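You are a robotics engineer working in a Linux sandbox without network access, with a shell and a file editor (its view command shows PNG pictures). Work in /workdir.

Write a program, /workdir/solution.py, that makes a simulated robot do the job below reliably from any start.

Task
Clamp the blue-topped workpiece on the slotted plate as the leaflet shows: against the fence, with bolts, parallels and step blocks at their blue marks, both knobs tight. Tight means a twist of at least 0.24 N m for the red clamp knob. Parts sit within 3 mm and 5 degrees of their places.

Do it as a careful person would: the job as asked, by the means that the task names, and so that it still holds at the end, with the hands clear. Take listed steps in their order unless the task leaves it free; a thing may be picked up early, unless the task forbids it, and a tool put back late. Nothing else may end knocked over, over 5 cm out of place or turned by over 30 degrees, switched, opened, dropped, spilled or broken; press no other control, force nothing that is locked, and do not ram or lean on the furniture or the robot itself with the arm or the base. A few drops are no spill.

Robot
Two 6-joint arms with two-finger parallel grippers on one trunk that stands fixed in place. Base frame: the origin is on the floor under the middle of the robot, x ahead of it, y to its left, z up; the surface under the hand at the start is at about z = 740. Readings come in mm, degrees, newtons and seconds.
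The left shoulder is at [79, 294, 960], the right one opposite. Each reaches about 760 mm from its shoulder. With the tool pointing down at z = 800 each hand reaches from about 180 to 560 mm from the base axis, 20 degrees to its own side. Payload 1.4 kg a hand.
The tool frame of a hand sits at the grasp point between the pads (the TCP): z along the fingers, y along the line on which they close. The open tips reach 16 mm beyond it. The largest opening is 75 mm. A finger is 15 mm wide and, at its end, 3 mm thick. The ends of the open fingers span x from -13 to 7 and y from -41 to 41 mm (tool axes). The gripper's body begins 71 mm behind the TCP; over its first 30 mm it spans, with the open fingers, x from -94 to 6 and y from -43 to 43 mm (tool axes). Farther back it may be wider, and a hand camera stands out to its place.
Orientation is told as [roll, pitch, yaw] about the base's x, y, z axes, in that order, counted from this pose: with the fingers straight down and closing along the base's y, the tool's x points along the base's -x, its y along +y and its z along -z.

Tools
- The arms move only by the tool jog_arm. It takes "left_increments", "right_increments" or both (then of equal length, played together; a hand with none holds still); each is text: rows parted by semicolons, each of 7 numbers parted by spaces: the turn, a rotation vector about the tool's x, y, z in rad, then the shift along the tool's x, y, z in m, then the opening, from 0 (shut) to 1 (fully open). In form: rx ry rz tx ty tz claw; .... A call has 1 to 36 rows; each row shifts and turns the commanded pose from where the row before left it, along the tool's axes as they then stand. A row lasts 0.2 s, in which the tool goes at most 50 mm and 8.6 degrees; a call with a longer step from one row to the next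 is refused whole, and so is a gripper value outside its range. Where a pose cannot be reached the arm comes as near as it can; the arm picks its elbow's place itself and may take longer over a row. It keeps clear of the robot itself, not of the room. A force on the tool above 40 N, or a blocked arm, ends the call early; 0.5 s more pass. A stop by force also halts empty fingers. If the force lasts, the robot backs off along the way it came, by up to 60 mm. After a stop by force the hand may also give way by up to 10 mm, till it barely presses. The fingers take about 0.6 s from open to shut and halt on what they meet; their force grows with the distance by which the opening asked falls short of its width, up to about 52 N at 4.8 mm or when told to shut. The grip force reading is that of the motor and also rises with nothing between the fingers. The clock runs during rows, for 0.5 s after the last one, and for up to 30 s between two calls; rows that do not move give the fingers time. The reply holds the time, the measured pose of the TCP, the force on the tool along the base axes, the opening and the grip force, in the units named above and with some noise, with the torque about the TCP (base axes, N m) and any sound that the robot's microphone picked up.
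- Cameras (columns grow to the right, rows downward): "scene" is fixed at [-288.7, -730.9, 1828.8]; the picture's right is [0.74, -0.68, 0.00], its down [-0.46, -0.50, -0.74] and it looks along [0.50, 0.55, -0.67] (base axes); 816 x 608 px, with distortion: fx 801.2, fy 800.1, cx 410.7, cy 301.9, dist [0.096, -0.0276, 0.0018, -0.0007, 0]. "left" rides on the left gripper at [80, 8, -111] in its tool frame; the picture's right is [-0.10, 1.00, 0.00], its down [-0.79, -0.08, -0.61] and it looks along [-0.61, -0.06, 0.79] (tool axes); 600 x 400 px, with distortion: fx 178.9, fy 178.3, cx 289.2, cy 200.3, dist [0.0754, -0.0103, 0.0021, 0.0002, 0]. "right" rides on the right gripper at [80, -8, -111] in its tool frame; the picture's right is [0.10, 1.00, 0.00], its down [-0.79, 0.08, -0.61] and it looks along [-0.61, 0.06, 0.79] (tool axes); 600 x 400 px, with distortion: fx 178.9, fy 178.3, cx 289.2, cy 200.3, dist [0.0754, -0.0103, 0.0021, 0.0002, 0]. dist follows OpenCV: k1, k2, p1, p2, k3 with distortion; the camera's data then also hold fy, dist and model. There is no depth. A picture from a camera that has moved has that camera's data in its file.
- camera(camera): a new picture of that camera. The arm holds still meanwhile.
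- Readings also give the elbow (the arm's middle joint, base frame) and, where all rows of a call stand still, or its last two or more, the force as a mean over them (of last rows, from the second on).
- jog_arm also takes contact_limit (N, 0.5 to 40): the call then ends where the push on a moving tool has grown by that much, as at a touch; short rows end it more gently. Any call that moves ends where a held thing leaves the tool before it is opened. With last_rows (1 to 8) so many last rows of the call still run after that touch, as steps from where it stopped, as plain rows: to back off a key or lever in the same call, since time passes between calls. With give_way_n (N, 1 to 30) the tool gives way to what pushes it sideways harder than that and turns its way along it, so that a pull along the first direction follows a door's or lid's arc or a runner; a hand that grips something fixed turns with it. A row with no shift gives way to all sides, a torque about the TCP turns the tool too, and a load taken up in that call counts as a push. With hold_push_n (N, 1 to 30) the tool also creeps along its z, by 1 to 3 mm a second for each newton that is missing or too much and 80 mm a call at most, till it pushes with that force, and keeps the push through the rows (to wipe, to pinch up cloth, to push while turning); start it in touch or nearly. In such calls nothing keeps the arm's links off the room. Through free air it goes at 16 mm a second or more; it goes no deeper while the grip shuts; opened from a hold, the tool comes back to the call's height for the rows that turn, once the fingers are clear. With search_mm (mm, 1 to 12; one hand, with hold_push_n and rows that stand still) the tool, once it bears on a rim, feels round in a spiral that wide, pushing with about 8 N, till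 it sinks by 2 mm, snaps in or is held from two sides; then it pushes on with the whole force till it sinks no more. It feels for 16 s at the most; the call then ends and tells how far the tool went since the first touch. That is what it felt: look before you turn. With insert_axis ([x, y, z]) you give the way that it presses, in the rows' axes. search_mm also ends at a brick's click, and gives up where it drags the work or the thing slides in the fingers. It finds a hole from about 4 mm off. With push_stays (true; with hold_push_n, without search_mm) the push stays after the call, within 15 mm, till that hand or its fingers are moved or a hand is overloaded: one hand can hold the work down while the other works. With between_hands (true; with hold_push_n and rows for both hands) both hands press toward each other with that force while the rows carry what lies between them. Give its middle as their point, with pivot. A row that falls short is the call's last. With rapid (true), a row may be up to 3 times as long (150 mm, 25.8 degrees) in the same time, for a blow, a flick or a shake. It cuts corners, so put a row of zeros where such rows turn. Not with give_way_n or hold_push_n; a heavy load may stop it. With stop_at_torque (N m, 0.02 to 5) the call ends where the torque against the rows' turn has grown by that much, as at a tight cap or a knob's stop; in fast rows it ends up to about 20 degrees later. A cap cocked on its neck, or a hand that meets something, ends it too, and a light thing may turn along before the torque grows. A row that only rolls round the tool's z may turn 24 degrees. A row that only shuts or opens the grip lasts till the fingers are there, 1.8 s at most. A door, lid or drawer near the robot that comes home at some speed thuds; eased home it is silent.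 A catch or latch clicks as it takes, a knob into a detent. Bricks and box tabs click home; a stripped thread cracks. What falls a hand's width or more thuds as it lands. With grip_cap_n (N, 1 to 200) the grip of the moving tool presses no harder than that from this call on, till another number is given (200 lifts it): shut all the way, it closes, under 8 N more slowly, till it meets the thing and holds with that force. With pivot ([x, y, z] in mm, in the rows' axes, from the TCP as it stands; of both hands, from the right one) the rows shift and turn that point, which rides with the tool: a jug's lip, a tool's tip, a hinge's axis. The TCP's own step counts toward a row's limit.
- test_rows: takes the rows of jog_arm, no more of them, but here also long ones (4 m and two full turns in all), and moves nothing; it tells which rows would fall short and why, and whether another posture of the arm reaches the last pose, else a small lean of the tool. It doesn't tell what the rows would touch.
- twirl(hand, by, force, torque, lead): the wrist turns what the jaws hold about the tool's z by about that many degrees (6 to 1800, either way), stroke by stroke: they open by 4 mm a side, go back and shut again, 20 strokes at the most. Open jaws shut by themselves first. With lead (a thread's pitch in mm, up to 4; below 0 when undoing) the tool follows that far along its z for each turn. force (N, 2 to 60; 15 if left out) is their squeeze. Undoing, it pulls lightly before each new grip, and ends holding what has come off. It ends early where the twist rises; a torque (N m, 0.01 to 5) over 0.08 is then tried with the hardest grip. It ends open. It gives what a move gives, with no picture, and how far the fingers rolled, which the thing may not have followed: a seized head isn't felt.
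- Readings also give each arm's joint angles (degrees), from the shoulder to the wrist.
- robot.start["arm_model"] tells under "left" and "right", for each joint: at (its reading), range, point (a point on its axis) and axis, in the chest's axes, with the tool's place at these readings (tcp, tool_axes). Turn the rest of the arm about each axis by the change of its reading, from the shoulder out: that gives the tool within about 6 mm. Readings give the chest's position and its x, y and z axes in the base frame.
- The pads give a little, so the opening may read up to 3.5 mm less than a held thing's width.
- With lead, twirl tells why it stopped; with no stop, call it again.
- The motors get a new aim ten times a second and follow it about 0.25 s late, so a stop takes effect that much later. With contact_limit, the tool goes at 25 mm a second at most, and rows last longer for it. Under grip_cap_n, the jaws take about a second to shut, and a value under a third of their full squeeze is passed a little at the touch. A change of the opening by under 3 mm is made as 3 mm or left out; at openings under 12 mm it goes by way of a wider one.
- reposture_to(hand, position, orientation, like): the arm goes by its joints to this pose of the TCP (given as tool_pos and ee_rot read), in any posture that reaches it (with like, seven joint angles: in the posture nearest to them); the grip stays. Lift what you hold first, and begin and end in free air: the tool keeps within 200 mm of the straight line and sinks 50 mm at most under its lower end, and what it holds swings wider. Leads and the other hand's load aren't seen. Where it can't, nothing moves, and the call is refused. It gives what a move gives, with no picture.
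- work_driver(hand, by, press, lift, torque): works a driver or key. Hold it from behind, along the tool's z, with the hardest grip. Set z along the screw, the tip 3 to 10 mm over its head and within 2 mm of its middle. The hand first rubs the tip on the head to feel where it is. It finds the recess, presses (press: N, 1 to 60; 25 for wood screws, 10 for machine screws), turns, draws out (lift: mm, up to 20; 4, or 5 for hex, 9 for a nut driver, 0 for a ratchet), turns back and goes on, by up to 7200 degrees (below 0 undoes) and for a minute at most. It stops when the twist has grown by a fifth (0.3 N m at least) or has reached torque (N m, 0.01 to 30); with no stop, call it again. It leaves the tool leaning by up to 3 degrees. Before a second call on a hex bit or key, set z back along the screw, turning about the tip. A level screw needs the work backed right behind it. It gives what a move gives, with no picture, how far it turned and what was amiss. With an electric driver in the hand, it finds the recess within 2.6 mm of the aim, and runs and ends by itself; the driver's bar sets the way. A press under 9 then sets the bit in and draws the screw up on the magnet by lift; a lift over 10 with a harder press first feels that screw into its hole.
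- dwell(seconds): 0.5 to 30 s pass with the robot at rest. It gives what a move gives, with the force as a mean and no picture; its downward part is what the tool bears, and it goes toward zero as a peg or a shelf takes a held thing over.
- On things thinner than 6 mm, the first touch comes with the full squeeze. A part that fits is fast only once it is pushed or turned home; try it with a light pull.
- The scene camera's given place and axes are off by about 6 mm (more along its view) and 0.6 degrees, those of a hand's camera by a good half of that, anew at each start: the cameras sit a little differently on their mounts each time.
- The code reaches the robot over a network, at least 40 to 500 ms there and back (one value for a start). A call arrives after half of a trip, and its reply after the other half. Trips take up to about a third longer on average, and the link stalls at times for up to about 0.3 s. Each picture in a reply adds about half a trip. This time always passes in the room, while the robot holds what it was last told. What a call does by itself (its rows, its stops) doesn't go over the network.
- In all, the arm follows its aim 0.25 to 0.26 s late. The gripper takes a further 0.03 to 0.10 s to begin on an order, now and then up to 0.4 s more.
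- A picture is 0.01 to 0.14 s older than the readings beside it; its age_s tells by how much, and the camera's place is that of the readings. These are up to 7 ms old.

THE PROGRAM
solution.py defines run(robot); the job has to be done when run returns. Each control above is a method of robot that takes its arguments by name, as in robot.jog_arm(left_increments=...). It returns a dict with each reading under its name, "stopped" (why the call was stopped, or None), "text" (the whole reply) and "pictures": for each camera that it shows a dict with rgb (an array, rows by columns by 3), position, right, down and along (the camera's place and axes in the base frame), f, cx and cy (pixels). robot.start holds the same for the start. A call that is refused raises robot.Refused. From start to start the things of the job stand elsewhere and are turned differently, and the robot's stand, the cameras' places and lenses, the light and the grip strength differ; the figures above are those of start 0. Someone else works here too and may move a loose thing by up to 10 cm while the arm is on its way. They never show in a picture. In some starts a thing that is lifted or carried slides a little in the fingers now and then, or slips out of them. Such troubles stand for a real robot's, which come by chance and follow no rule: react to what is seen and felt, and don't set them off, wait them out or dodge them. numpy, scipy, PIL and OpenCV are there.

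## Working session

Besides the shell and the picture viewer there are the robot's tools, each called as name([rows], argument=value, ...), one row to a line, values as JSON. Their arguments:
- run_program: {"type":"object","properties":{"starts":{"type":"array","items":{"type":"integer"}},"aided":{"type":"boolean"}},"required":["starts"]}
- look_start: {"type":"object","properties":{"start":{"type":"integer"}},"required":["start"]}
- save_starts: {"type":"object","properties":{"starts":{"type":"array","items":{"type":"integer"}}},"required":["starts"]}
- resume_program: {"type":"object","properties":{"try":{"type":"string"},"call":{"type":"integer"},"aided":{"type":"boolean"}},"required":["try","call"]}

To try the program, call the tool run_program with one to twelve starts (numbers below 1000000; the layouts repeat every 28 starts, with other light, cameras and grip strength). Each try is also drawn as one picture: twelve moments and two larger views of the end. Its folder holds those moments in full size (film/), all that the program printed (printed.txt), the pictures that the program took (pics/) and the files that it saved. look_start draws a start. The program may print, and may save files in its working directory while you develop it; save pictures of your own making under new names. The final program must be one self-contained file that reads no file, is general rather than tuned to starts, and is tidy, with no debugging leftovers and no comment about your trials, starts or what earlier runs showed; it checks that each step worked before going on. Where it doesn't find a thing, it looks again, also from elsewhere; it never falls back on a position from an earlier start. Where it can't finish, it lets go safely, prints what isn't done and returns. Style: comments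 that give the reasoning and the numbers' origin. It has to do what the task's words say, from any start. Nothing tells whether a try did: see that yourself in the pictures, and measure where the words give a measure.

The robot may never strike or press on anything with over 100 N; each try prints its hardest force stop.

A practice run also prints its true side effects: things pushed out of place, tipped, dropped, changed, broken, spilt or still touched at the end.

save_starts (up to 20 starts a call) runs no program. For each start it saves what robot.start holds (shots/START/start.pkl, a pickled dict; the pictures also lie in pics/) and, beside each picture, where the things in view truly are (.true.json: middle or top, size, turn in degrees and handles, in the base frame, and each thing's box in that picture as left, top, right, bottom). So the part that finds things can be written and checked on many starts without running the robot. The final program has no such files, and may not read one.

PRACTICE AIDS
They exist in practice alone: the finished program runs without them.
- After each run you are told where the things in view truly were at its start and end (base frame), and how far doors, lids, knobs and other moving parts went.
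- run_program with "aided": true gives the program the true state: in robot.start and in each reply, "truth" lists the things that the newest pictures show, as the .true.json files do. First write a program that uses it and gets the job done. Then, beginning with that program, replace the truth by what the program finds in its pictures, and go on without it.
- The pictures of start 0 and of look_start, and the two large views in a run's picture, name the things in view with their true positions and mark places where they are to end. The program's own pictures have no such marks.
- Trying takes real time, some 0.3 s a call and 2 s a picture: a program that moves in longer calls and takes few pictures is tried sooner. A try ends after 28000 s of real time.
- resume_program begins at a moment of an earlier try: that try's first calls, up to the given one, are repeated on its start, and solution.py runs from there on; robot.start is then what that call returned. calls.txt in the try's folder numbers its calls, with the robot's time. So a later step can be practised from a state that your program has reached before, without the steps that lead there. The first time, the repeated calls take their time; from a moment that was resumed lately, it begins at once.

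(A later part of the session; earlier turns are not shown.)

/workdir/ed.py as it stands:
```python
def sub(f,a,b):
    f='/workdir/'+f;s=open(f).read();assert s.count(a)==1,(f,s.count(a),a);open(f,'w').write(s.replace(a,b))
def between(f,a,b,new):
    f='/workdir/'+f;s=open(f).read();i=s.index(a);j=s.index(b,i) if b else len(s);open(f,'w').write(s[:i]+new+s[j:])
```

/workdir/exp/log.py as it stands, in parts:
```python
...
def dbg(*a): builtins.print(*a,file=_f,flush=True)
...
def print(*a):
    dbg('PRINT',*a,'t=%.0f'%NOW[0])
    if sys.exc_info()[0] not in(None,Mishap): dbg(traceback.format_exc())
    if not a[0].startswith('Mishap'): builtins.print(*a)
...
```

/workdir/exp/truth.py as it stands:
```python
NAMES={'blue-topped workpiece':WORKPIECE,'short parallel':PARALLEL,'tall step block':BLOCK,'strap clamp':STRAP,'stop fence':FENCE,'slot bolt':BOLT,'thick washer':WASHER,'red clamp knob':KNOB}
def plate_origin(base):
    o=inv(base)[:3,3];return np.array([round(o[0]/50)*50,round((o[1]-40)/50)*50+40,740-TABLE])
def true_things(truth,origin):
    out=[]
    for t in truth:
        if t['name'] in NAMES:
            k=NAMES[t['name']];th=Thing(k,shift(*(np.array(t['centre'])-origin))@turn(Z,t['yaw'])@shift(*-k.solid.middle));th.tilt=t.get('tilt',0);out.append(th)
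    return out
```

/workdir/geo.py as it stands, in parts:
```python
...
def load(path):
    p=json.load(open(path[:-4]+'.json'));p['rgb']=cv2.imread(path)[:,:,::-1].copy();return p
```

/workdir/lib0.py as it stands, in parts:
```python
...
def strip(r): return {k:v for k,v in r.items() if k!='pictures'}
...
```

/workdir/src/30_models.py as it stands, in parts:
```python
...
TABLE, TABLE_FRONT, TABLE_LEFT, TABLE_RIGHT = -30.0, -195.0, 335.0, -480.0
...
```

```bash
cd /workdir; grep -E "sightings knob" runs/052_start355/dbg.txt | cut -c1-220 | head -40; grep -n "BLOCK\b" src/35_parts.py src/30_models.py; grep -n "ON_BACK" src/*.py
```

```text
   sightings knob [24, 25, 26] 0.68+0.73 [ -67. -293.  -13.] | 0.00+0.00 [  42. -111.  -17.] | 0.00+0.00 [ -48. -117.  -17.] | 0.00+0.00 [-61. 115. -17.]
   sightings knob [24, 25, 26] 0.00+0.00 [  42. -111.  -17.] | 0.00+0.00 [ -48. -117.  -17.] | 0.00+0.00 [-61. 115. -17.]
   sightings knob [37, 38, 39] 0.00+0.00 [-45. 116. -17.] | 0.00+0.00 [ -48. -117.  -17.]
   sightings knob [288, 289] 0.67+0.75 [ -67. -292.  -10.]
   sightings knob [335, 336, 337] 0.34+0.17 [  48. -120.    9.] | 0.35+0.15 [-49. 119.   6.] | 0.26+0.16 [   9. -119.    8.] | 0.22+0.10 [ -31. -123.   11.]
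   sightings knob [348, 349, 350] 0.46+0.19 [-22. 112.  11.] | 0.45+0.14 [-50. 116.   6.] | 0.40+0.13 [ 33. 112.  15.]
   sightings knob [358, 359, 360] 0.43+0.16 [-49. 119.   2.] | 0.29+0.16 [  38. -124.    8.] | 0.23+0.11 [ -50. -116.    7.] | 0.24+0.09 [ -24. -120.    9.]
   sightings knob [371, 372, 373] 0.46+0.19 [-23. 111.  11.] | 0.41+0.13 [ 37. 112.  13.] | 0.40+0.13 [-51. 116.   7.]
   sightings knob [374, 375] 0.53+0.21 [ 29. 119.  13.] | 0.34+0.15 [-47. 108.   6.] | 0.26+0.12 [-22. 112.  14.]
   sightings knob [383, 384, 385] 0.40+0.13 [-49. 115.   7.] | 0.35+0.16 [  49. -120.    8.] | 0.25+0.10 [ -41. -121.   11.] | 0.25+0.12 [  32. -123.   12.]
   sightings knob [396, 397, 398] 0.45+0.18 [-22. 112.  11.] | 0.45+0.14 [-50. 116.   5.] | 0.41+0.14 [ 38. 112.  13.]
   sightings knob [406, 407, 408] 0.39+0.17 [-50. 120.   5.] | 0.24+0.17 [  36. -126.   10.] | 0.28+0.11 [ -36. -120.    8.] | 0.23+0.08 [-30. 122.   8.]
   sightings knob [419, 420, 421] 0.44+0.18 [-22. 112.  11.] | 0.45+0.17 [-50. 116.   7.] | 0.41+0.13 [ 36. 112.  13.]
   sightings knob [429, 430, 431] 0.27+0.16 [  38. -124.    8.] | 0.36+0.14 [-50. 119.   7.] | 0.29+0.11 [ -35. -120.    8.] | 0.19+0.18 [  17. -115.   14.]
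   sightings knob [442, 443, 444] 0.47+0.21 [-23. 111.  11.] | 0.42+0.14 [-51. 116.   6.] | 0.44+0.10 [ 35. 120.  15.]
   sightings knob [445, 446] 0.50+0.19 [ 18. 119.  15.] | 0.32+0.15 [-47. 110.  12.] | 0.28+0.11 [-22. 112.  11.]
   sightings knob [454, 455, 456] 0.40+0.11 [-50. 117.   7.] | 0.28+0.11 [ -33. -118.   11.] | 0.34+0.13 [  50. -120.    7.] | 0.26+0.12 [ -52. -118.    9.]
   sightings knob [467, 468, 469] 0.45+0.14 [-50. 116.   7.] | 0.41+0.16 [ 37. 113.  12.]
   sightings knob [477, 478, 479] 0.37+0.17 [-50. 120.   5.] | 0.27+0.16 [  38. -124.    8.] | 0.28+0.10 [ -34. -120.    9.] | 0.19+0.16 [  17. -115.   13.]
   sightings knob [490, 491, 492] 0.44+0.15 [-50. 116.   7.] | 0.40+0.12 [ 31. 112.  15.]
   sightings knob [500, 501, 502] 0.38+0.16 [-50. 120.   5.] | 0.26+0.15 [  37. -125.    9.] | 0.27+0.14 [ -33. -118.   10.] | 0.26+0.12 [ -53. -118.    9.]
   sightings knob [513, 514, 515] 0.46+0.19 [-22. 111.  11.] | 0.44+0.11 [-49. 116.   6.] | 0.40+0.11 [ 31. 119.  16.] | 0.42+0.22 [ 131. -473.  -18.]
   sightings knob [516, 517] 0.51+0.21 [ 18. 120.  15.] | 0.32+0.15 [-47. 112.  11.] | 0.28+0.07 [-20. 112.  11.]
   sightings knob [525, 526, 527] 0.37+0.14 [-50. 119.   7.] | 0.28+0.09 [ -34. -121.   11.] | 0.27+0.15 [  51. -121.   10.] | 0.26+0.09 [-35. 119.  12.]
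   sightings knob [538, 539, 540] 0.44+0.18 [-22. 112.  11.] | 0.45+0.14 [-49. 116.   7.] | 0.41+0.09 [ 36. 120.  15.]
   sightings knob [548, 549, 550] 0.38+0.14 [-50. 119.   6.] | 0.34+0.14 [  48. -120.    8.] | 0.27+0.15 [   9. -119.    7.] | 0.24+0.10 [ -44. -120.    8.]
   sightings knob [561, 562, 563] 0.47+0.18 [-22. 111.  11.] | 0.44+0.15 [-50. 116.   6.] | 0.42+0.11 [ 36. 120.  15.]
   sightings knob [564, 565] 0.53+0.23 [ 30. 119.  13.] | 0.36+0.15 [-47. 109.   4.] | 0.28+0.12 [-22. 112.  12.]
   sightings knob [573, 574, 575] 0.40+0.15 [-49. 115.   7.] | 0.33+0.12 [  48. -119.    7.] | 0.29+0.09 [ -36. -120.    9.] | 0.23+0.10 [-33. 118.  14.]
   sightings knob [586, 587, 588] 0.49+0.17 [-26. 105.  13.] | 0.44+0.16 [-50. 115.   7.] | 0.42+0.12 [ 36. 112.  13.]
   sightings knob [596, 597, 598] 0.39+0.16 [-50. 120.   5.] | 0.27+0.16 [  35. -124.    8.] | 0.27+0.10 [ -35. -120.    8.] | 0.25+0.07 [-31. 122.   8.]
   sightings knob [609, 610, 611] 0.48+0.21 [-23. 111.  12.] | 0.45+0.15 [-49. 116.   7.] | 0.42+0.17 [ 36. 113.  13.]
   sightings knob [612, 613] 0.50+0.20 [ 19. 119.  15.] | 0.32+0.17 [-47. 111.  12.] | 0.27+0.10 [-22. 112.  12.]
   sightings knob [621, 622, 623] 0.42+0.14 [-48. 115.   6.] | 0.34+0.18 [  48. -119.    9.] | 0.30+0.11 [ -37. -121.    7.] | 0.18+0.09 [-32. 110.   9.]
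   sightings knob [634, 635, 636] 0.47+0.16 [-22. 111.  11.] | 0.45+0.12 [-49. 116.   6.] | 0.43+0.10 [ 36. 120.  15.]
   sightings knob [644, 645, 646] 0.40+0.16 [-50. 119.   5.] | 0.28+0.17 [  39. -123.    7.] | 0.28+0.10 [ -34. -120.    9.] | 0.26+0.09 [-32. 122.   8.]
   sightings knob [657, 658, 659] 0.47+0.18 [-23. 110.  12.] | 0.42+0.14 [-50. 116.   5.] | 0.41+0.10 [ 33. 122.  16.]
   sightings knob [667, 668, 669] 0.38+0.16 [-50. 119.   6.] | 0.36+0.16 [  48. -119.    8.] | 0.28+0.11 [ -36. -120.    8.] | 0.26+0.10 [-33. 121.   8.]
   sightings knob [680, 681, 682] 0.39+0.16 [-21. 112.  10.] | 0.39+0.14 [-51. 116.  10.] | 0.30+0.09 [ 41. 116.  13.] | 0.43+0.23 [ 131. -473.  -18.]
   sightings knob [690, 691, 692] 0.42+0.18 [-49. 118.   2.] | 0.28+0.16 [  36. -124.    8.] | 0.28+0.10 [ -33. -120.    8.] | 0.25+0.07 [-31. 122.   8.]
src/35_parts.py:239:WORKPIECE, PARALLEL, BLOCK, STRAP = workpiece(), parallel(), step_block(), strap()
src/35_parts.py:242:ON_BACK = about(np.array([0, 0, 22.5]), turn(Y, 45) @ turn(X, 180) @ turn(Y, -45))
src/75_scout.py:180:            thing.pose = thing.last_known = min(thing.pose, thing.pose @ ON_BACK,
```

```bash
cd /workdir; grep -n "TABLE_FRONT" src/*.py; sed -n 1,102p src/30_models.py | grep -n "def on_table" -A8; cat sv.py; grep -h "sightings knob" runs/050_start215/dbg.txt runs/051_start243/dbg.txt runs/051_start271/dbg.txt runs/051_start299/dbg.txt runs/051_start327/dbg.txt | cut -c1-160 | head -12; sed -n 1,140p src/45_finder.py
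```

```text
src/30_models.py:64:TABLE, TABLE_FRONT, TABLE_LEFT, TABLE_RIGHT = -30.0, -195.0, 335.0, -480.0
src/30_models.py:77:    return point[X] > TABLE_FRONT + 4 and TABLE_RIGHT + 4 < point[Y] < TABLE_LEFT + 10
src/35_parts.py:273:TALL_ZONE = Solid(box(TABLE_FRONT, 330, TABLE_RIGHT, TABLE_LEFT, TABLE, TABLE + 86))
src/45_finder.py:76:    points = level_grid((TABLE_FRONT, 300), (TABLE_RIGHT, TABLE_LEFT), 3, height)
src/60_bench.py:73:        self.table = level_grid((TABLE_FRONT, 330), (TABLE_RIGHT, TABLE_LEFT), self.CELL, TABLE)
75:def on_table(point):
76-    """Whether a part can have its middle there; TABLE_LEFT is 10 mm short of the edge."""
77-    return point[X] > TABLE_FRONT + 4 and TABLE_RIGHT + 4 < point[Y] < TABLE_LEFT + 10
78-
79-
80-def plate_marks():
81-    metal, rim, blue = (0, 1, 0), (0, 0, 1), (-0.5, -0.5, 1)
82-    s, p, e, x, y, w = SLOT_HALF, SLOT_PITCH, LAND_END, RIM_X, RIM_Y, RIM_WIDTH
83-    marks = Marks()
# usage: sv.py run half what n...   what: kind name (zoom on the nearest known thing/load), overlays all known things
from dev import *
run,half,what=sys.argv[1],float(sys.argv[2]),sys.argv[3]
L,get=runviews(run);ims=[]
for n in map(int,sys.argv[4:]):
    v=get(n);s=v.info;items=[(KIND[k].solid,p) for k,p in s['things'] if p is not None]
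    if s['load']: items.append((KIND[s['load']].solid,s['tool']@s['hold']))
    c=[KIND[k].middle(p) for k,p in s['things'] if p is not None and k.startswith(what)]
    if what=='load': p=KIND[s['load']].middle(s['tool']@s['hold'])
    elif what=='tcp': p=s['tool'][:3,3]
    elif ',' in what: p=np.array(eval(what),float)
    else: p=min(c,key=lambda m:norm(m-s['tool'][:3,3]))
    if half==0: ims.append(full(v));continue
    ims+=[label(zoom(v,p,half,380)[0],n),over(v,p,half,items,380,items)]
tile(ims,4 if half else 3)
   sightings knob [24, 25, 26] 0.72+0.68 [ -65. -291.  -11.] | 0.00+0.00 [-44. 119. -17.] | 0.00+0.00 [  40. -104.  -17.] | 0.00+0.00 [ 49. 123. -17.]
   sightings knob [24, 25, 26] 0.00+0.00 [-44. 119. -17.] | 0.00+0.00 [  40. -104.  -17.] | 0.00+0.00 [ 49. 123. -17.] | 0.00+0.00 [ -53. -105.  -17.]
   sightings knob [37, 38, 39] 0.00+0.00 [  50. -114.  -17.] | 0.00+0.00 [ 54. 111. -17.] | 0.21+0.23 [ 128. -469.  -18.]
   sightings knob [24, 25, 26] 0.71+0.78 [ -66. -292.  -12.] | 0.00+0.00 [ -57. -122.  -17.] | 0.00+0.00 [-32. 109. -17.]
   sightings knob [24, 25, 26] 0.00+0.00 [ -57. -122.  -17.] | 0.00+0.00 [-32. 109. -17.]
   sightings knob [37, 38, 39] 0.00+0.00 [  54. -113.  -17.] | 0.00+0.00 [ -48. -112.  -17.] | 0.00+0.00 [-45. 117. -17.] | 0.00+0.00 [ 46. 125. -17.]
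   sightings knob [24, 25, 26] 0.66+0.65 [ -66. -292.  -12.] | 0.00+0.00 [-48. 122. -17.] | 0.00+0.00 [ -57. -119.  -17.]
   sightings knob [24, 25, 26] 0.00+0.00 [-48. 122. -17.] | 0.00+0.00 [ -57. -119.  -17.]
   sightings knob [37, 38, 39] 0.00+0.00 [  52. -116.  -17.] | 0.00+0.00 [ -47. -111.  -17.] | 0.00+0.00 [-51. 116. -17.] | 0.00+0.00 [ 49. 129. -17.]
   sightings knob [24, 25, 26] 0.69+0.68 [ -66. -292.  -12.] | 0.00+0.00 [ -58. -116.  -17.] | 0.00+0.00 [-32. 109. -17.]
   sightings knob [24, 25, 26] 0.00+0.00 [ -58. -116.  -17.] | 0.00+0.00 [-32. 109. -17.]
   sightings knob [37, 38, 39] 0.00+0.00 [ -57. -117.  -17.] | 0.00+0.00 [-44. 116. -17.] | 0.00+0.00 [  54. -111.  -17.]


# ---------------------------------------------------------------- finding things

def level_grid(x, y, cell, height):
    x, y = np.meshgrid(np.arange(*x, cell), np.arange(*y, cell), indexing="ij")
    return np.stack([x, y, np.full(x.shape, height)], -1).astype(float)


def mosaic(views, points, paint, others=()):
    """Mean paint at a sheet of points, the nearer views weighing more, and the total weight."""
    total, weight = np.zeros((2,) + points.shape[:2], np.float32)
    for view in views:
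        distance = norm(points - view.eye, axis=-1)
        near = distance[::2, ::2] < 480  # every other cell will do for what is hidden
        near[near] = view.sees(points[::2, ::2][near], others)
        near = cv2.resize(np.uint8(near), distance.shape[::-1], interpolation=cv2.INTER_NEAREST)
        share = near * (200 / distance) ** 2
        total += share * view.painted(points, paint)
        weight += share
    return total / np.maximum(weight, 1e-6), weight


def pattern_poses(image, points, pattern, headings):
    """For each heading the pose where a flat pattern(x, y) best fits the image; best first."""
    cell = points[1, 0, 0] - points[0, 0, 0]
    sheet = level_grid((-240, 241), (-240, 241), cell, 0)
    found = []
    for heading in headings:
        x, y, _ = np.moveaxis(apply(turn(Z, -heading), sheet), -1, 0)
        match = cv2.filter2D(image, -1, pattern(x, y).astype(np.float32),
                             borderType=cv2.BORDER_CONSTANT)
        best = np.unravel_index(match.argmax(), match.shape)
        found.append((match[best], shift(*points[best]) @ turn(Z, heading)))
    return [pose for _, pose in sorted(found, key=lambda item: -item[0])]


def plate_guesses(view):
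    """Likely poses of the plate, from its pattern of red slots and pockets in a bright frame."""
    def pattern(x, y):
        x, y = abs(x), abs(y)
        sunk = (y > LAND_END) | (x < SLOT_HALF) | (abs(x - SLOT_PITCH) < SLOT_HALF)
        return (2.5 * (sunk & (x < RIM_X) & (y < RIM_Y))
                - ((x < RIM_X + RIM_WIDTH) & (y < RIM_Y + RIM_WIDTH)))

    points = level_grid((-260, 300), (-400, 400), 2.5, 0)
    vivid, weight = mosaic([view], points, lambda red, blue, light: abs(red))
    vivid = np.where(weight > 0, vivid - np.median(vivid[weight > 0]), 0).clip(-0.3, 0.3)
    return pattern_poses(vivid, points, pattern, range(-24, 25, 4))[:4]


def table_brown(views):
    """The table's colour in a camera, from the strip that runs round the plate."""
    points = level_grid((-160, 190), (-200, 300), 8, TABLE).reshape(-1, 3)
    colours = [view.colours(view.project(points[view.sees(points, [(PLATE, np.eye(4))])])[None])[0]
               for view in views]
    return np.median(log_colour(np.vstack(colours)), 0)


def flat_doubt(pose, sideways, heading, height=0.5, lean=0.2):
    """A basis for Fit, for something that lies on a level surface."""
    return np.kron(np.eye(2), pose[:3, :3].T) * [sideways, sideways, height, lean, lean, heading]


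def best_fit(views, shape, guesses, basis):
    fits = [Fit(views, shape, guess, basis) for guess in guesses]
    return max(fits, key=lambda fit: fit.support * min(fit.count, 300))


def pale_outline(views, height, margin, headings):
    """The pose of something paler than the table; margin(x, y) is the distance outside its edge."""
    def pattern(x, y):
        distance = margin(x, y)
        return -np.sign(distance) * (abs(distance) < 9)

    points = level_grid((TABLE_FRONT, 300), (TABLE_RIGHT, TABLE_LEFT), 3, height)
    light, weight = mosaic(views, points, lambda red, blue, light: light, [(PLATE, np.eye(4))])
    seen = (weight > 0).astype(np.float32)
    around = cv2.GaussianBlur(light, (0, 0), 4) / (cv2.GaussianBlur(seen, (0, 0), 4) + 1e-6)
    # Clipping lets a long faint edge count for more than a short glaring one.
    return pattern_poses(seen * (light - around).clip(-0.08, 0.08), points, pattern, headings)[0]


def find_board(views):
    best = pale_outline(views, TABLE + 8, lambda x, y: np.maximum(abs(x) - 150, abs(y) - 62),
                        range(-90, 90, 3)) @ shift(z=-8)
    return best_fit(views, BOARD, best @ turns(2), flat_doubt(best, 3, 1.5))


def find_leaflet(views):
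    """The leaflet's pose, from the foot of its 436 mm wide sheet."""
    return pale_outline(views, TABLE, lambda x, y: np.where(x < 15, np.maximum(-x, abs(y) - 218), 99),
                        range(-12, 13))


def stencil(pieces, size):
    """The cells that convex pieces (corners counted in cells from the middle) cover, and a band
    round them."""
    inside = np.zeros((size, size), np.uint8)
    for piece in pieces:
        corners = ((piece + size // 2) * 16).astype(np.int32)
        cv2.fillConvexPoly(inside, cv2.convexHull(corners), 1, shift=4)
    band = cv2.dilate(inside, np.ones((7, 7), np.uint8)) - inside
    return inside.astype(np.float32), band.astype(np.float32)


def template(inside, band):
    return inside / (inside.sum() + 1) - band / (band.sum() + 1)


class Window:
    """How much of a paint one view shows on a small screen that stands at `centre` and faces it."""

    SIZE = 72

    def __init__(self, view, centre, half, paint, others):
        self.eye, self.centre, self.cell = view.eye, centre, 2 * half / self.SIZE
        self.ahead = unit(centre - view.eye)
        right = unit(np.cross(view.pose[:3, 1], self.ahead))
        self.axes = np.array([right, np.cross(self.ahead, right)])
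        steps = (np.indices((self.SIZE,) * 2)[::-1].transpose(1, 2, 0) - self.SIZE // 2) * self.cell
        points = centre + steps @ self.axes
        # Only what is well in front of the screen can hide the part.
        nearer = points[::2, ::2].reshape(-1, 3)
        nearer = nearer + 0.4 * half * unit(view.eye - nearer)
        coarse = view.sees(nearer, others).reshape(self.SIZE // 2, -1)
        self.open = np.kron(coarse, np.ones((2, 2))).astype(np.float32)
        self.paint = view.painted(points, paint)

    def silhouette(self, pieces, pose):
        rays = [apply(pose, piece) - self.eye for piece in pieces]
        scale = norm(self.centre - self.eye) / self.cell
        return stencil([scale * r @ self.axes.T / (r @ self.ahead)[:, None] for r in rays], self.SIZE)

    def contrast(self, pieces, pose):
        """Paint inside the silhouette less paint around it, and the share that is in sight."""
        inside, band = self.silhouette(pieces, pose)
        seen = [(area * self.open).sum() + 1 for area in (inside, band)]
        means = [(area * self.open * self.paint).sum() / n for area, n in zip((inside, band), seen)]
        return means[0] - means[1], (seen[0] - 1) / (inside.sum() + 1)
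```

```bash
cd /workdir; cat > t_front.py <<'EOF'
import glob,json,re,collections
PL={}
for ls,p in {(0,11):(400,40),(1,8,10):(450,90),(2,):(450,40),(3,7,14,24):(400,-10),(4,):(400,90),(5,16):(500,-10),(6,12,21,25):(500,-60),(9,):(500,40),(13,22):(400,-60),(15,17,19):(450,-10),(18,23):(450,-110),(20,):(350,-110),(26,):(350,-10),(27,):(400,-110)}.items():
    for l in ls: PL[l]=p
for l in range(28):
    T={}
    for f in glob.glob(f'shots/*/**/*.true.json',recursive=True):
        s=int(f.split('/')[1])
        if s%28!=l: continue
        d=json.load(open(f)); d=d if isinstance(d,list) else d.get('things',d)
        for t in d:
            c=t.get('centre') or t.get('middle'); T[t['name'],round(c[0]-PL[l][0]),round(c[1]-PL[l][1])]=1
    print(l,[k for k in T if k[1]<-165 and abs(k[2])<470])
EOF
python t_front.py; ls runs | grep -E "start(19|47|75|103|131|159|187|215)$"
```

```text
0 []
1 []
2 []
3 [('red clamp knob', -177, -336)]
4 []
5 []
6 [('red clamp knob', -168, -274)]
7 []
8 []
9 [('red clamp knob', -173, -251), ('red clamp knob', -174, -251)]
10 []
11 []
12 []
13 [('red clamp knob', -170, -179)]
14 []
15 []
16 []
17 [('red clamp knob', -170, -118)]
18 []
19 [('red clamp knob', -194, -260)]
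20 []
21 []
22 []
23 []
24 [('red clamp knob', -167, -339)]
25 []
26 []
27 []
027_start19
041_start103
042_start131
046_start159
050_start215
```

```bash
cd /workdir; export OMP_NUM_THREADS=1; python sv.py 052_start355 0 " -194,-260,-20" 21 22 23 32 33 34
```

```text
(no output)
```

View /workdir/tmp/t.png

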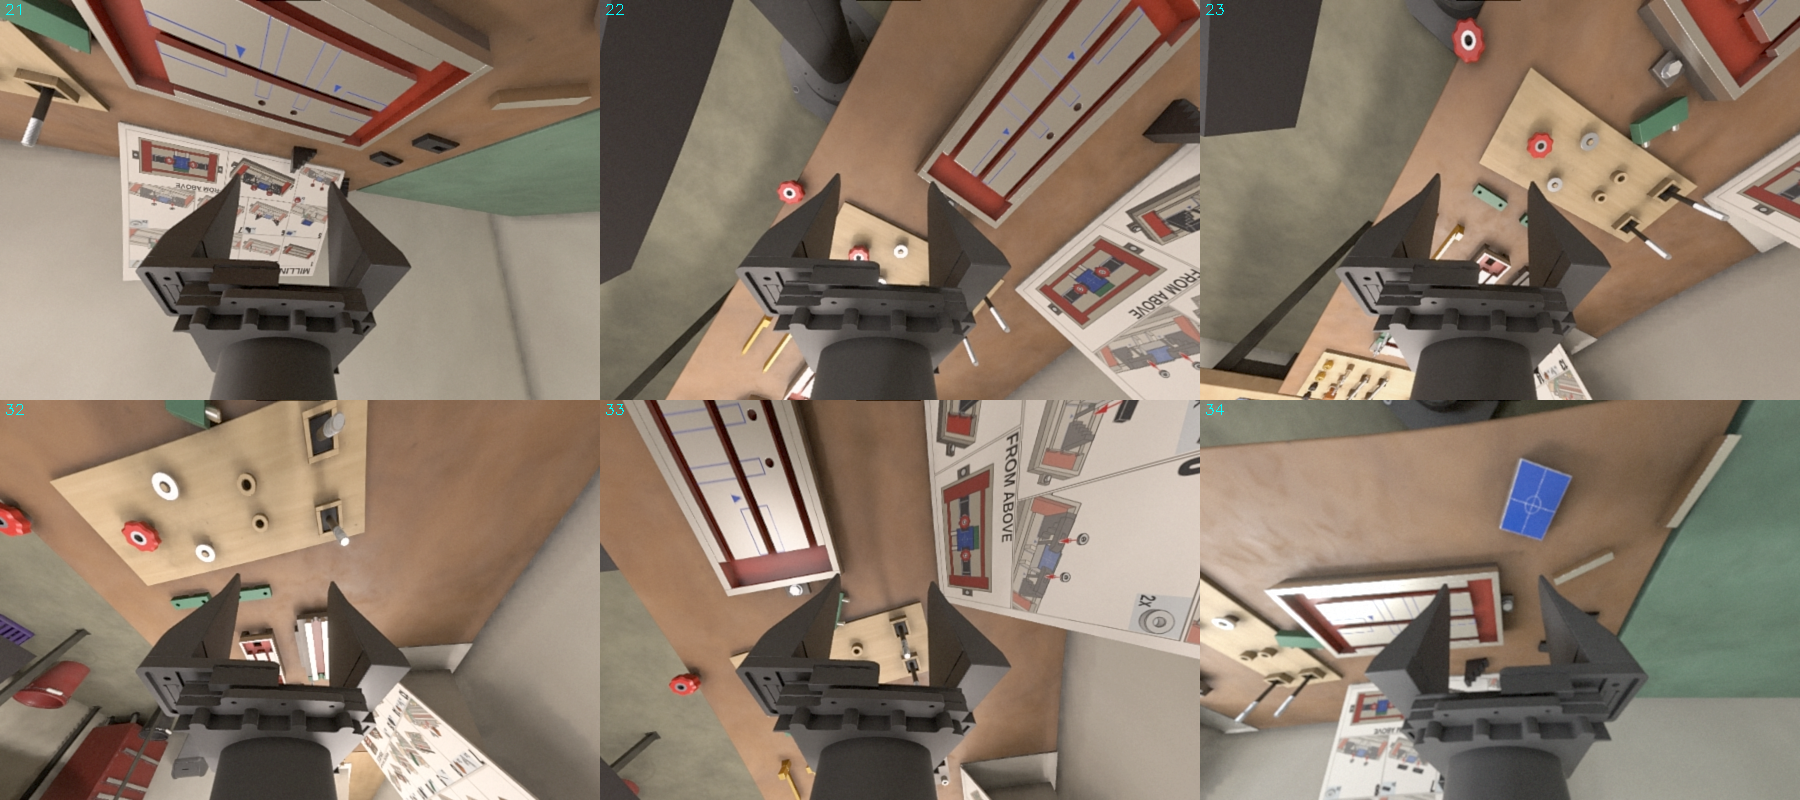

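```bash
cd /workdir; cat > t_ph.py <<'EOF'
import glob,re,collections
C=collections.defaultdict(list)
for f in sorted(glob.glob('runs/0[3-5]*/dbg.txt')):
    for l in open(f):
        if l.startswith('   sightings'):
            kind=l[13:l.index('[')].strip()
            for c,s,m in re.findall(r'(-?\d\.\d\d)\+(\d\.\d\d) \[([^\]]*)\]',l):
                m=[float(x) for x in m.split()]
                if m[0]<-183 and float(c)+float(s)>0.65: C[kind].append((f[5:-8],round(float(c)+float(s),2),m))
for k,v in C.items():
    print(k,len(v)); 
    for x in sorted(v,key=lambda x:-x[1])[:14]: print('   ',x)
EOF
python t_ph.py; sed -n 60,78p src/30_models.py
```

```text
parallel 32
    ('042_start132', 1.61, [-201.0, -129.0, -25.0])
    ('048_start188', 1.55, [-200.0, 117.0, -24.0])
    ('048_start188', 1.49, [-200.0, 118.0, -25.0])
    ('048_start188', 1.03, [-216.0, 71.0, -26.0])
    ('048_start188', 1.02, [-217.0, 71.0, -26.0])
    ('048_start188', 1.01, [-217.0, 71.0, -26.0])
    ('048_start188', 1.0, [-217.0, 71.0, -26.0])
    ('048_start188', 1.0, [-216.0, 71.0, -26.0])
    ('048_start188', 1.0, [-216.0, 71.0, -26.0])
    ('042_start110', 0.94, [-217.0, -28.0, -23.0])
    ('033_start4', 0.93, [-208.0, 42.0, 5.0])
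    ('039_start82', 0.91, [-218.0, -21.0, -22.0])
    ('039_start82', 0.9, [-205.0, 61.0, -23.0])
    ('048_start188', 0.9, [-192.0, 122.0, -24.0])
strap 11
    ('046_start110', 1.37, [-205.0, 23.0, -19.0])
    ('042_start110', 1.36, [-205.0, 24.0, -19.0])
    ('042_start110', 1.35, [-205.0, 50.0, -18.0])
    ('040_start76', 1.12, [-202.0, -317.0, 4.0])
    ('042_start138', 1.09, [-204.0, 173.0, -19.0])
    ('039_start76', 0.85, [-202.0, -317.0, 3.0])
    ('046_start163', 0.78, [-205.0, 256.0, -19.0])
    ('033_start6', 0.76, [-204.0, 285.0, -19.0])
    ('046_start163', 0.75, [-228.0, 269.0, -16.0])
    ('041_start104', 0.73, [-185.0, -314.0, 5.0])
    ('041_start110', 0.67, [-199.0, 274.0, -25.0])
workpiece 4
    ('035_start26', 0.75, [-198.0, 110.0, -5.0])
    ('046_start110', 0.75, [-210.0, 111.0, -21.0])
    ('042_start110', 0.74, [-211.0, 111.0, -21.0])
    ('046_start164', 0.68, [-195.0, -17.0, -5.0])
step block 19
    ('042_start138', 1.59, [-207.0, 64.0, -21.0])
    ('048_start194', 1.58, [-207.0, 64.0, -21.0])
    ('046_start110', 1.18, [-202.0, 19.0, -17.0])
    ('042_start110', 1.16, [-203.0, 19.0, -18.0])
    ('046_start110', 1.16, [-203.0, 53.0, -17.0])
    ('042_start138', 0.88, [-213.0, 83.0, -8.0])
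    ('042_start138', 0.86, [-213.0, 186.0, -9.0])
    ('048_start194', 0.84, [-206.0, 94.0, -4.0])
    ('048_start194', 0.84, [-209.0, 87.0, -6.0])
    ('039_start60', 0.83, [-210.0, 114.0, -6.0])
    ('048_start194', 0.82, [-214.0, 85.0, -9.0])
    ('048_start194', 0.82, [-220.0, 57.0, -16.0])
    ('042_start138', 0.79, [-207.0, 75.0, -20.0])
    ('048_start194', 0.79, [-203.0, 61.0, -18.0])
knob 12
    ('046_start159', 1.38, [-194.0, -262.0, -20.0])
    ('046_start159', 1.38, [-194.0, -262.0, -20.0])
    ('042_start131', 1.33, [-193.0, -260.0, -20.0])
    ('042_start131', 1.31, [-194.0, -260.0, -19.0])
    ('042_start131', 1.31, [-194.0, -260.0, -19.0])
    ('046_start159', 1.28, [-193.0, -260.0, -20.0])
    ('041_start103', 1.24, [-194.0, -261.0, -19.0])
    ('041_start103', 1.15, [-194.0, -261.0, -19.0])
    ('041_start103', 0.95, [-194.0, -260.0, -20.0])
    ('041_start103', 0.92, [-194.0, -260.0, -20.0])
    ('041_start103', 0.92, [-194.0, -260.0, -20.0])
    ('041_start103', 0.92, [-194.0, -260.0, -20.0])
# ---------------------------------------------------------------- the plate
# The plate's frame is the world frame: origin in the middle of its top, x away from the robot,
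# y to the left along the slots. All sizes were measured in close pictures.

TABLE, TABLE_FRONT, TABLE_LEFT, TABLE_RIGHT = -30.0, -195.0, 335.0, -480.0
SLOT_HALF, SLOT_PITCH, LAND_END = 4.8, 48.0, 102.0
RIM_X, RIM_Y, RIM_WIDTH = 62.0, 134.0, 8.0
BOLT_Y, FENCE_X, PIN_Y, PARALLEL_Y = 43.0, 32.0, 18.0, 20.0
SLOT_FLOOR = -13.5


def on_plate(points):
    return (abs(points[..., :2]) < [75, 147]).all(-1)


def on_table(point):
    """Whether a part can have its middle there; TABLE_LEFT is 10 mm short of the edge."""
    return point[X] > TABLE_FRONT + 4 and TABLE_RIGHT + 4 < point[Y] < TABLE_LEFT + 10
```

```bash
cd /workdir; python - <<'EOF'
from ed import *
sub('src/30_models.py','''    """Whether a part can have its middle there; TABLE_LEFT is 10 mm short of the edge."""
    return point[X] > TABLE_FRONT + 4 and''','''    """Whether a part can have its middle there. TABLE_FRONT is 5 mm short of the table's edge
    and TABLE_LEFT 10 mm; a knob may stand right at it."""
    return point[X] > TABLE_FRONT - 2.5 and''')
EOF
grep -n "def step_block" -A26 src/35_parts.py; sed -n 236,246p src/35_parts.py; awk '/STEP step block -1/{f=1} /STEP step block 1/{f=0} f' runs/052_start354/dbg.txt | grep -vE "^     (load|grip|settle|sight)|^    snap|   wind|!! send" | cut -c1-200 | tail -n +91
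```

```text
171:def step_block():
172-    steps = [(9 * i - 22.5, 22.5, 9 * i, 9 * i + 9) for i in range(5)]
173-    slabs = [box(x0, x1, -12.5, 12.5, z0, z1) for x0, x1, z0, z1 in steps]
174-    lengthwise = [Pinch(shift((x0 + x1) / 2) @ ACROSS_X, x1 - x0, (-12.5, 12.5, z0, z1))
175-                  for x0, x1, z0, z1 in steps[2:]]
176-    return Kind("step block", Solid(*slabs), black, slabs, turns(1),
177-                [turn(X, 90), turn(X, -90), turn(Y, -135)], [Pinch(ACROSS_Y, 25, *steps), *lengthwise],
178-                faces=unit(np.array([(-1, 0, 1), (0, 1, 0), (0, -1, 0)])),
179-                leans=[turn(X, 20), turn(X, -20), turn(Y, -45)])
180-
181-
182-def strap():
183-    nose = np.vstack([box(-35, -21, -12, 12, 0, 5), box(-27, -21, -12, 12, 10, 10)])
184-    pieces = [nose, box(5, 35, -12, 12, 0, 10), box(-21, 5, 4.75, 12, 0, 10),
185-              box(-21, 5, -12, -4.75, 0, 10)]
186-    return Kind("strap", Solid(*pieces), black, pieces, turns(1),
187-                [turn(X, 180), turn(X, 90), turn(X, -90), turn(Y, 90)],
188-                [Pinch(ACROSS_Y, 24, (-30, 35, 0, 10)), Pinch(ACROSS_X, 70, (-12, 12, 0, 5)),
189-                 Pinch(shift(z=5) @ ACROSS_Z, 10, (5, 35, -12, 12))])
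190-
191-
192-def fence():
193-    body = box(-28, 28, -7, 7, 10, 38)
194-    pins = [np.vstack([circle(2.6, 0, x, sides=12), rod(3.9, 1.5, 10, x, sides=12)])
195-            for x in (-PIN_Y, PIN_Y)]
196-    return Kind("fence", Solid(body, *pins), fence_green, [body], turns(2),
197-                [turn(X, 90), turn(Y, 90), turn(X, 180)],
    return Kind("bearing cap", Solid(body, marks=holes), fence_green, [body], turns(2), [], [])


WORKPIECE, PARALLEL, BLOCK, STRAP = workpiece(), parallel(), step_block(), strap()
FENCE, BOLT, WASHER, KNOB, CAP = fence(), bolt(), washer(), knob(), bearing_cap()
# Turned thus onto its back, a step block looks just as it does standing.
ON_BACK = about(np.array([0, 0, 22.5]), turn(Y, 45) @ turn(X, 180) @ turn(Y, -45))


# ---------------------------------------------------------------- fixtures

   see_load  (-105.1 229.3 40.2 yaw -52.9 tilt 89.9) err [0.2 0.1 0.2] yaw 127 T1
   see_load  (-6.2 -70.2 55.5 yaw -89.0 tilt 2.8) err [ 0.2 -2.2 -0. ] yaw 152 T87
PRINT Mishap: a step block does not sit in the fingers as it should. t=1621
   sightings step block [287, 288] 0.78+0.61 [-124.   50.   -8.] | 0.58+0.27 [-126.   41.  -21.]
   sightings strap [287, 288] 0.42+0.23 [-124.   63.  -25.] | 0.34+0.21 [-123.   26.    2.] | 0.30+0.11 [-112.   50.  -18.]
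  inspect step block (-123.8 50.3 -30.0 yaw -90.0 tilt 0.2) err [0.2 0.3 0.5] yaw -180 T90 cpu 221
  review workpiece (-0.0 0.9 16.0 yaw 89.9 tilt 0.2) err [-0.  -0.1  0. ] yaw -0 
   sightings step block [291, 292] 0.83+0.64 [-124.   50.   -8.] | 0.64+0.31 [-125.   42.  -23.] | 0.40+0.13 [-109.   44.  -16.]
   sightings strap [291, 292] 0.46+0.30 [-124.   41.  -25.] | 0.37+0.25 [-125.   60.  -24.] | 0.36+0.23 [-103.   60.  -26.] | 0.29+0.07 [-105.   45.  -20.]
  inspect step block (-123.7 50.4 -30.1 yaw -89.9 tilt 0.1) err [0.3 0.4 0.4] yaw -180 T90 cpu 224
 pick step block right cost 2.2 w 25 tilt 15 q [ 49.  51.  87.  55.  97. -40.] hold [ -13.   -0.   20. -178.   -0.  -23.] to (0.0 -78.2 0.0 yaw -90.0 tilt 0.0)
   track step block (-124.1 50.3 -30.1 yaw -89.8 tilt 0.1) moved [ 0.2 -0.4 -0.1 -0.  -0.   0.1] err [-0.1  0.2  0.4] yaw -180 T90
   track step block (-124.1 50.3 -30.2 yaw -89.7 tilt 0.1) moved [-0.1 -0.1 -0.  -0.  -0.   0. ] err [-0.1  0.3  0.3] yaw -180 T90
   see_load  (-123.4 52.0 18.5 yaw -89.4 tilt 0.5) err [-0.5 -0.2  0. ] yaw -142 T90
   see_load  (-6.2 -75.5 67.1 yaw -89.9 tilt 1.0) err [ 0.1  0.2 -0.4] yaw 148 T89
   see_load  (2.2 -74.4 4.1 yaw -89.9 tilt 0.8) err [-0.   0.4 -0.4] yaw -133 T89
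   see_load  (1.7 -76.9 3.9 yaw -89.8 tilt 0.5) err [-0.5  0.2 -0.6] yaw -82 T90
  approach ->-0.9 (-0.3 -78.0 -0.9 yaw -89.9 tilt 0.6) F [-2.5, -0.8, -0.3]
  feel_load (-0.3 -78.5 0.2 yaw -89.8 tilt 0.7) err [-0.2 -0.2 -0.3] yaw -2 T90
  touch_down off 0.4 (-0.3 -78.5 0.2 yaw -89.8 tilt 0.7) aim (0.0 -78.2 0.0 yaw -90.0 tilt 0.0)
   track step block (-0.3 -78.0 -0.0 yaw -89.7 tilt 0.1) moved [-0.5 -0.2 -0.  -0.1 -0.1  0.3] err [-0.3 -0.   0.5] yaw -177 T90
  review step block (-0.3 -78.0 -0.1 yaw -90.2 tilt 0.1) err [-0.3 -0.1  0.4] yaw -177 T90 
DONE step block -1 (-0.3 -78.0 -0.1 yaw -90.2 tilt 0.1) call 1066 t=1723 cpu 226
```

```bash
cd /workdir; cat fin.py; python fin.py $(ls runs | grep ^052) | cut -c1-250; awk '/STEP parallel 1/{f=1} /STEP workpiece/{f=0} f' runs/052_start345/dbg.txt | grep -vE "^     (load|grip|sight)|^    snap|   wind|!! send|sightings" | cut -c1-170 | tail -42
```

```text
# fin.py run... : true offsets (mm) of each built-in part from its place over time (from the logged truth)
from dev import *
exec(open('exp/truth.py').read())
PL=[('bolt',0,43),('bolt',0,-43),('fence',32,0),('parallel',-12.5,-20),('parallel',-12.5,20),('workpiece',0,0),('step block',0,-77.5),('step block',0,77.5),('strap',0,-55),('strap',0,55)]
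for run in sys.argv[1:]:
    L=pickle.load(open(f'runs/{run}/log.pkl','rb'));out=[]
    for name,x,y in PL:
        H=[]
        for s in L['snaps']:
            if not s.get('truth') or s['load']==name: continue
            for t in true_things(s['truth'],plate_origin(s['base'])):
                d=(t.middle-[x,y,0])[:2]
                if t.kind.name==name and norm(d)<9:
                    h='%d,%d'%tuple(np.round(d+1e-3)) if name not in('parallel','step block') else '%.1f,%.1f'%tuple(d)
                    if not H or H[-1][1]!=h: H.append((s['n'],h))
        out.append(name[:5]+' '+' > '.join(h for n,h in H[-3:]))
    print(run,' | '.join(out))
052_start338 bolt 0,2 > 0,1 > 0,0 | bolt 0,1 > 0,2 > 0,1 | fence 0,0 | paral 2.5,-1.0 > 1.5,0.0 | paral 0.5,1.0 | workp -2,0 > 0,0 | step  0.0,0.5 > 1.0,0.5 > 0.0,0.5 | step  0.0,0.5 | strap 0,1 > -1,1 > 0,1 | strap 1,-1 > 0,-1
052_start339 bolt 0,-2 > 0,-1 > 0,-2 | bolt 0,0 > 0,-1 > 0,0 | fence 0,0 | paral -0.5,0.0 > -0.5,-1.0 | paral 0.5,0.0 | workp -1,0 > 0,0 > 0,-1 | step  0.0,-0.5 | step  -1.0,1.5 | strap 0,1 > 1,1 > 0,1 | strap 0,0 > -1,0 > 0,0
052_start342 bolt 0,1 > 0,0 > 0,-1 | bolt 0,0 > 0,1 > 0,0 | fence 0,0 | paral 0.5,0.0 > 0.5,-1.0 | paral 0.5,-1.0 | workp -2,0 > 0,0 > 0,-1 | step  -1.0,-0.5 | step  0.0,-0.5 | strap 1,1 > 0,1 | strap 0,-2 > -1,-2 > 0,-2
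052_start345 bolt -1,2 > 0,1 > 0,0 | bolt 0,0 > -1,1 > 0,0 | fence 0,0 | paral 1.5,1.0 | paral 1.5,-1.0 | workp 0,-1 > 0,-2 | step  -1.0,0.5 | step  -1.0,0.5 | strap 2,0 > 1,0 > 0,0 | strap 1,-1 > 0,-1 > 0,-2
052_start348 bolt 1,0 > 0,0 > 0,-1 | bolt -1,0 > 0,0 > 0,1 | fence 0,0 | paral -1.5,1.0 | paral -0.5,-1.0 | workp -3,0 > 0,1 > 0,0 | step  2.0,1.5 > 0.0,-1.5 | step  0.0,-0.5 > -1.0,0.5 | strap 1,-1 > 0,-1 | strap 1,-1 > 0,-1 > 1,-1
052_start352 bolt 0,0 > 0,1 > 0,0 | bolt 0,0 > 0,-1 > 0,0 | fence 0,0 | paral 0.5,0.0 | paral 0.5,0.0 | workp -1,-1 > 0,-1 > 0,-2 | step  0.0,-0.5 | step  7.0,-2.5 > -1.0,0.5 | strap 0,1 | strap 0,0 > -1,0 > 0,0
052_start354 bolt 0,0 > 0,1 > 0,0 | bolt 0,1 > 0,0 > 0,1 | fence 0,0 | paral 0.5,0.0 | paral -0.5,-1.0 | workp -3,1 > 0,1 | step  0.0,-0.5 | step  0.0,1.5 | strap 1,0 > 0,0 | strap 1,0 > -1,0 > 0,0
052_start355 bolt 1,-1 > 1,0 | bolt 0,1 > 0,2 > 0,0 | fence 0,0 | paral 1.5,1.0 | paral 0.5,1.0 | workp -2,-1 > 0,-1 | step  1.0,1.5 > 0.0,-0.5 | step  -2.0,-0.5 > 0.0,1.5 | strap 0,1 > 1,1 > 0,1 | strap 1,1 > 0,1
052_start356 bolt 0,2 > 0,1 > 0,0 | bolt 0,0 > 0,1 > 0,0 | fence 0,0 | paral 0.5,1.0 | paral 1.5,-1.0 | workp -1,0 > 0,0 > 0,-1 | step  0.0,-0.5 | step  0.0,-0.5 | strap -1,0 > 0,0 > -1,0 | strap -1,-1 > 0,-1 > -1,-1
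052_start359 bolt 0,-1 > 0,0 > 0,1 | bolt 0,0 > 0,1 > 0,0 | fence 0,0 | paral -1.5,-2.0 > -0.5,0.0 | paral -0.5,-1.0 | workp -2,-1 > 0,-1 > 0,-2 | step  0.0,-1.5 | step  -2.0,0.5 > 0.0,1.5 | strap 1,1 > 0,1 > 0,2 | strap 1,-1 > 0,-1 > 0,0
052_start361 bolt 0,0 > 0,1 > 0,0 | bolt 0,0 > 0,1 > 0,0 | fence 0,0 | paral 0.5,2.0 > 0.5,1.0 | paral 0.5,0.0 | workp -3,0 > 0,0 | step  1.0,-0.5 > 1.0,0.5 > 1.0,-0.5 | step  1.0,0.5 | strap 2,2 > 1,2 > 0,2 | strap 1,-1 > 0,-1
052_start362 bolt 0,-1 > 0,-2 > 0,-1 | bolt 0,2 > 0,1 > 0,2 | fence 0,0 | paral 0.5,0.0 > 0.5,-1.0 | paral 0.5,1.0 | workp -2,0 > 0,0 > 0,-1 | step  0.0,-1.5 | step  0.0,-0.5 | strap 0,1 > -1,1 > 0,1 | strap 1,-2 > -1,-2 > 0,-2
STEP parallel 1
  inspect parallel (-48.4 206.3 -30.2 yaw 96.8 tilt 0.0) err [ 0.6  0.3 -0.2] yaw -0 cpu 114
 pick parallel left cost 3.5 w 10 tilt 23 q [  9.  26. 127.   1.  94.  19.] hold [ -18.   -0.   31. -115. -115.   23.] to (-12.2 20.0 0.0 yaw 90.0 tilt 0.0)
   track parallel (-48.4 206.5 -30.1 yaw 96.5 tilt 0.0) moved [ 0.1 -0.   0.  -0.   0.  -0.3] err [ 0.6  0.5 -0.1] yaw -0
   track parallel (-48.2 206.3 -30.1 yaw 96.5 tilt 0.1) moved [-0.2 -0.2  0.  -0.   0.  -0. ] err [ 0.7  0.3 -0.1] yaw -1
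     settle 0 [-0.73  0.05  0.24  0.14  0.4  -0.26] ()
     settle 0 [ 0.19 -0.68 -0.13 -0.2  -0.21 -0.03] ()
   see_load  (-53.1 207.9 21.0 yaw 95.5 tilt 0.8) err [0.  0.8 1. ] yaw -0 T1
   see_load  (-20.4 20.1 37.7 yaw 90.0 tilt 0.6) err [-0.3  0.   0.7] yaw 0 T1
   see_load  (-10.9 20.0 3.8 yaw 89.8 tilt 0.3) err [ 0.  -0.   0.8] yaw -0
     settle 1 [-0.72  0.36 -2.04  0.2   0.03 -0.03] ()
   see_load  (-9.9 18.1 6.6 yaw 90.0 tilt 0.9) err [ 0.1  0.2 -0.4] yaw 0 T1
     settle 1 [-0.15  0.55 -1.05  0.17 -0.05  0.47] ()
   see_load  (-10.1 18.5 6.0 yaw 89.6 tilt 0.8) err [-0.1 -0.4  0. ] yaw -0 T1
     settle 0 [-0.74  0.53 -1.7   0.25  0.08  0.44] ()
  approach ->0.5 (-11.3 19.5 0.5 yaw 89.7 tilt 0.3) F [-4.1, 2.9, 0.8]
  feel_load (-11.9 19.7 0.0 yaw 89.4 tilt 0.3) err [ 0.1 -0.3  0. ] yaw -1
  touch_down off 0.5 (-11.9 19.7 0.0 yaw 89.4 tilt 0.3) aim (-12.2 20.0 0.0 yaw 90.0 tilt 0.0)
   track parallel (-11.7 19.5 0.0 yaw 89.5 tilt 0.0) moved [-0.   0.1  0.  -0.  -0.  -0.5] err [-0.7  0.5  0. ] yaw -0
  review parallel (-11.4 19.6 -0.0 yaw 89.8 tilt 0.0) err [-0.4  0.6 -0. ] yaw -0 
DONE parallel 1 (-11.4 19.6 -0.0 yaw 89.8 tilt 0.0) call 673 t=943 cpu 116
```

```bash
cd /workdir; for r in runs/052_* runs/050_*; do echo "$r: $(awk '/STEP workpiece/{f=1} /STEP step block/{f=0} f' $r/dbg.txt | grep -E "touch_down|track workpiece" | tail -5 | sed -E 's/.*(touch_down|track)[^(]*\(([-0-9.]+) ([-0-9.]+) .*/\3/' | tr '\n' ' ') | $(grep -E "review workpiece" $r/dbg.txt | sed -E 's/[^(]*\(([-0-9.]+) ([-0-9.]+) .*yaw ([-0-9.]+) tilt.*/\2/' | tr '\n' ' ')"; done
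```

```text
runs/052_start338: 0.5 -0.1 0.0 -0.0 0.1  | 0.1 -0.5 -0.3 
runs/052_start339: 0.0 0.1 0.5 0.5 0.3  | -0.1 -0.8 -0.8 
runs/052_start342: 0.6 0.2 0.1 0.2 0.0  | -0.1 -0.7 -0.8 
runs/052_start345: -0.6 -0.6 -0.8 -0.9 -0.9  | -0.9 -0.8 -2.0 -2.0 
runs/052_start348: 1.4 0.1 0.5 0.3 0.8  | 0.5 0.6 0.5 -0.4 -0.4 
runs/052_start352: -1.1 -0.9 -0.9 -0.6 -0.6  | -1.0 -1.0 -1.6 -1.9 
runs/052_start354: 0.8 0.8 1.2 1.1 1.1  | 0.9 1.0 0.8 0.9 0.3 0.3 
runs/052_start355: 0.3 -0.8 -0.9 -0.8 -1.0  | -1.3 -1.3 -1.2 
runs/052_start356: -0.1 0.1 0.1 0.1 0.0  | -0.2 -1.0 -1.0 
runs/052_start359: 0.1 -0.6 -0.5 -0.5 -0.8  | -1.0 -0.9 -1.0 -1.4 -1.6 
runs/052_start361: -0.3 -0.2 0.1 0.4 0.3  | 0.1 -0.8 -0.8 
runs/052_start362: -0.8 -0.2 0.0 -0.2 -0.4  | -0.3 -1.1 -1.2 
runs/050_start196: 0.2 -0.0 -0.3 -0.3 0.2  | 0.3 -0.3 -0.3 
runs/050_start197: -0.8 -0.1 -0.3 -0.6 -0.9  | -1.2 -2.0 -2.0 
runs/050_start198: -0.5 0.4 0.6 0.2 0.6  | 0.3 -0.5 -0.4 
runs/050_start199: 0.7 -0.0 0.0 0.2 -0.3  | -0.5 -1.4 -1.6 
runs/050_start201: 0.0 -0.8 -0.5 -0.5 -0.2  | -0.2 -1.3 -1.4 
runs/050_start203: 0.3 -0.8 -0.9 -0.8 -0.7  | -0.9 -1.5 -1.6 
runs/050_start204: 0.5 -0.1 -0.0 -0.3 0.0  | -0.0 -0.7 -0.8 
runs/050_start206: 0.4 -1.4 -1.3 -1.4 -1.3  | -1.5 -2.0 -2.1 
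runs/050_start209: 0.4 -0.3 -0.0 0.0 -0.5  | -0.7 -1.6 -1.6 
runs/050_start213: -0.2 0.4 0.1 0.0 0.1  | 0.0 -0.4 -0.5 
runs/050_start215: 1.0 -0.4 -0.2 -0.2 -0.4  | -0.5 
runs/050_start223: -0.4 -0.9 -0.5 -0.4 -0.6  | -0.9 -1.7 -1.6 
```

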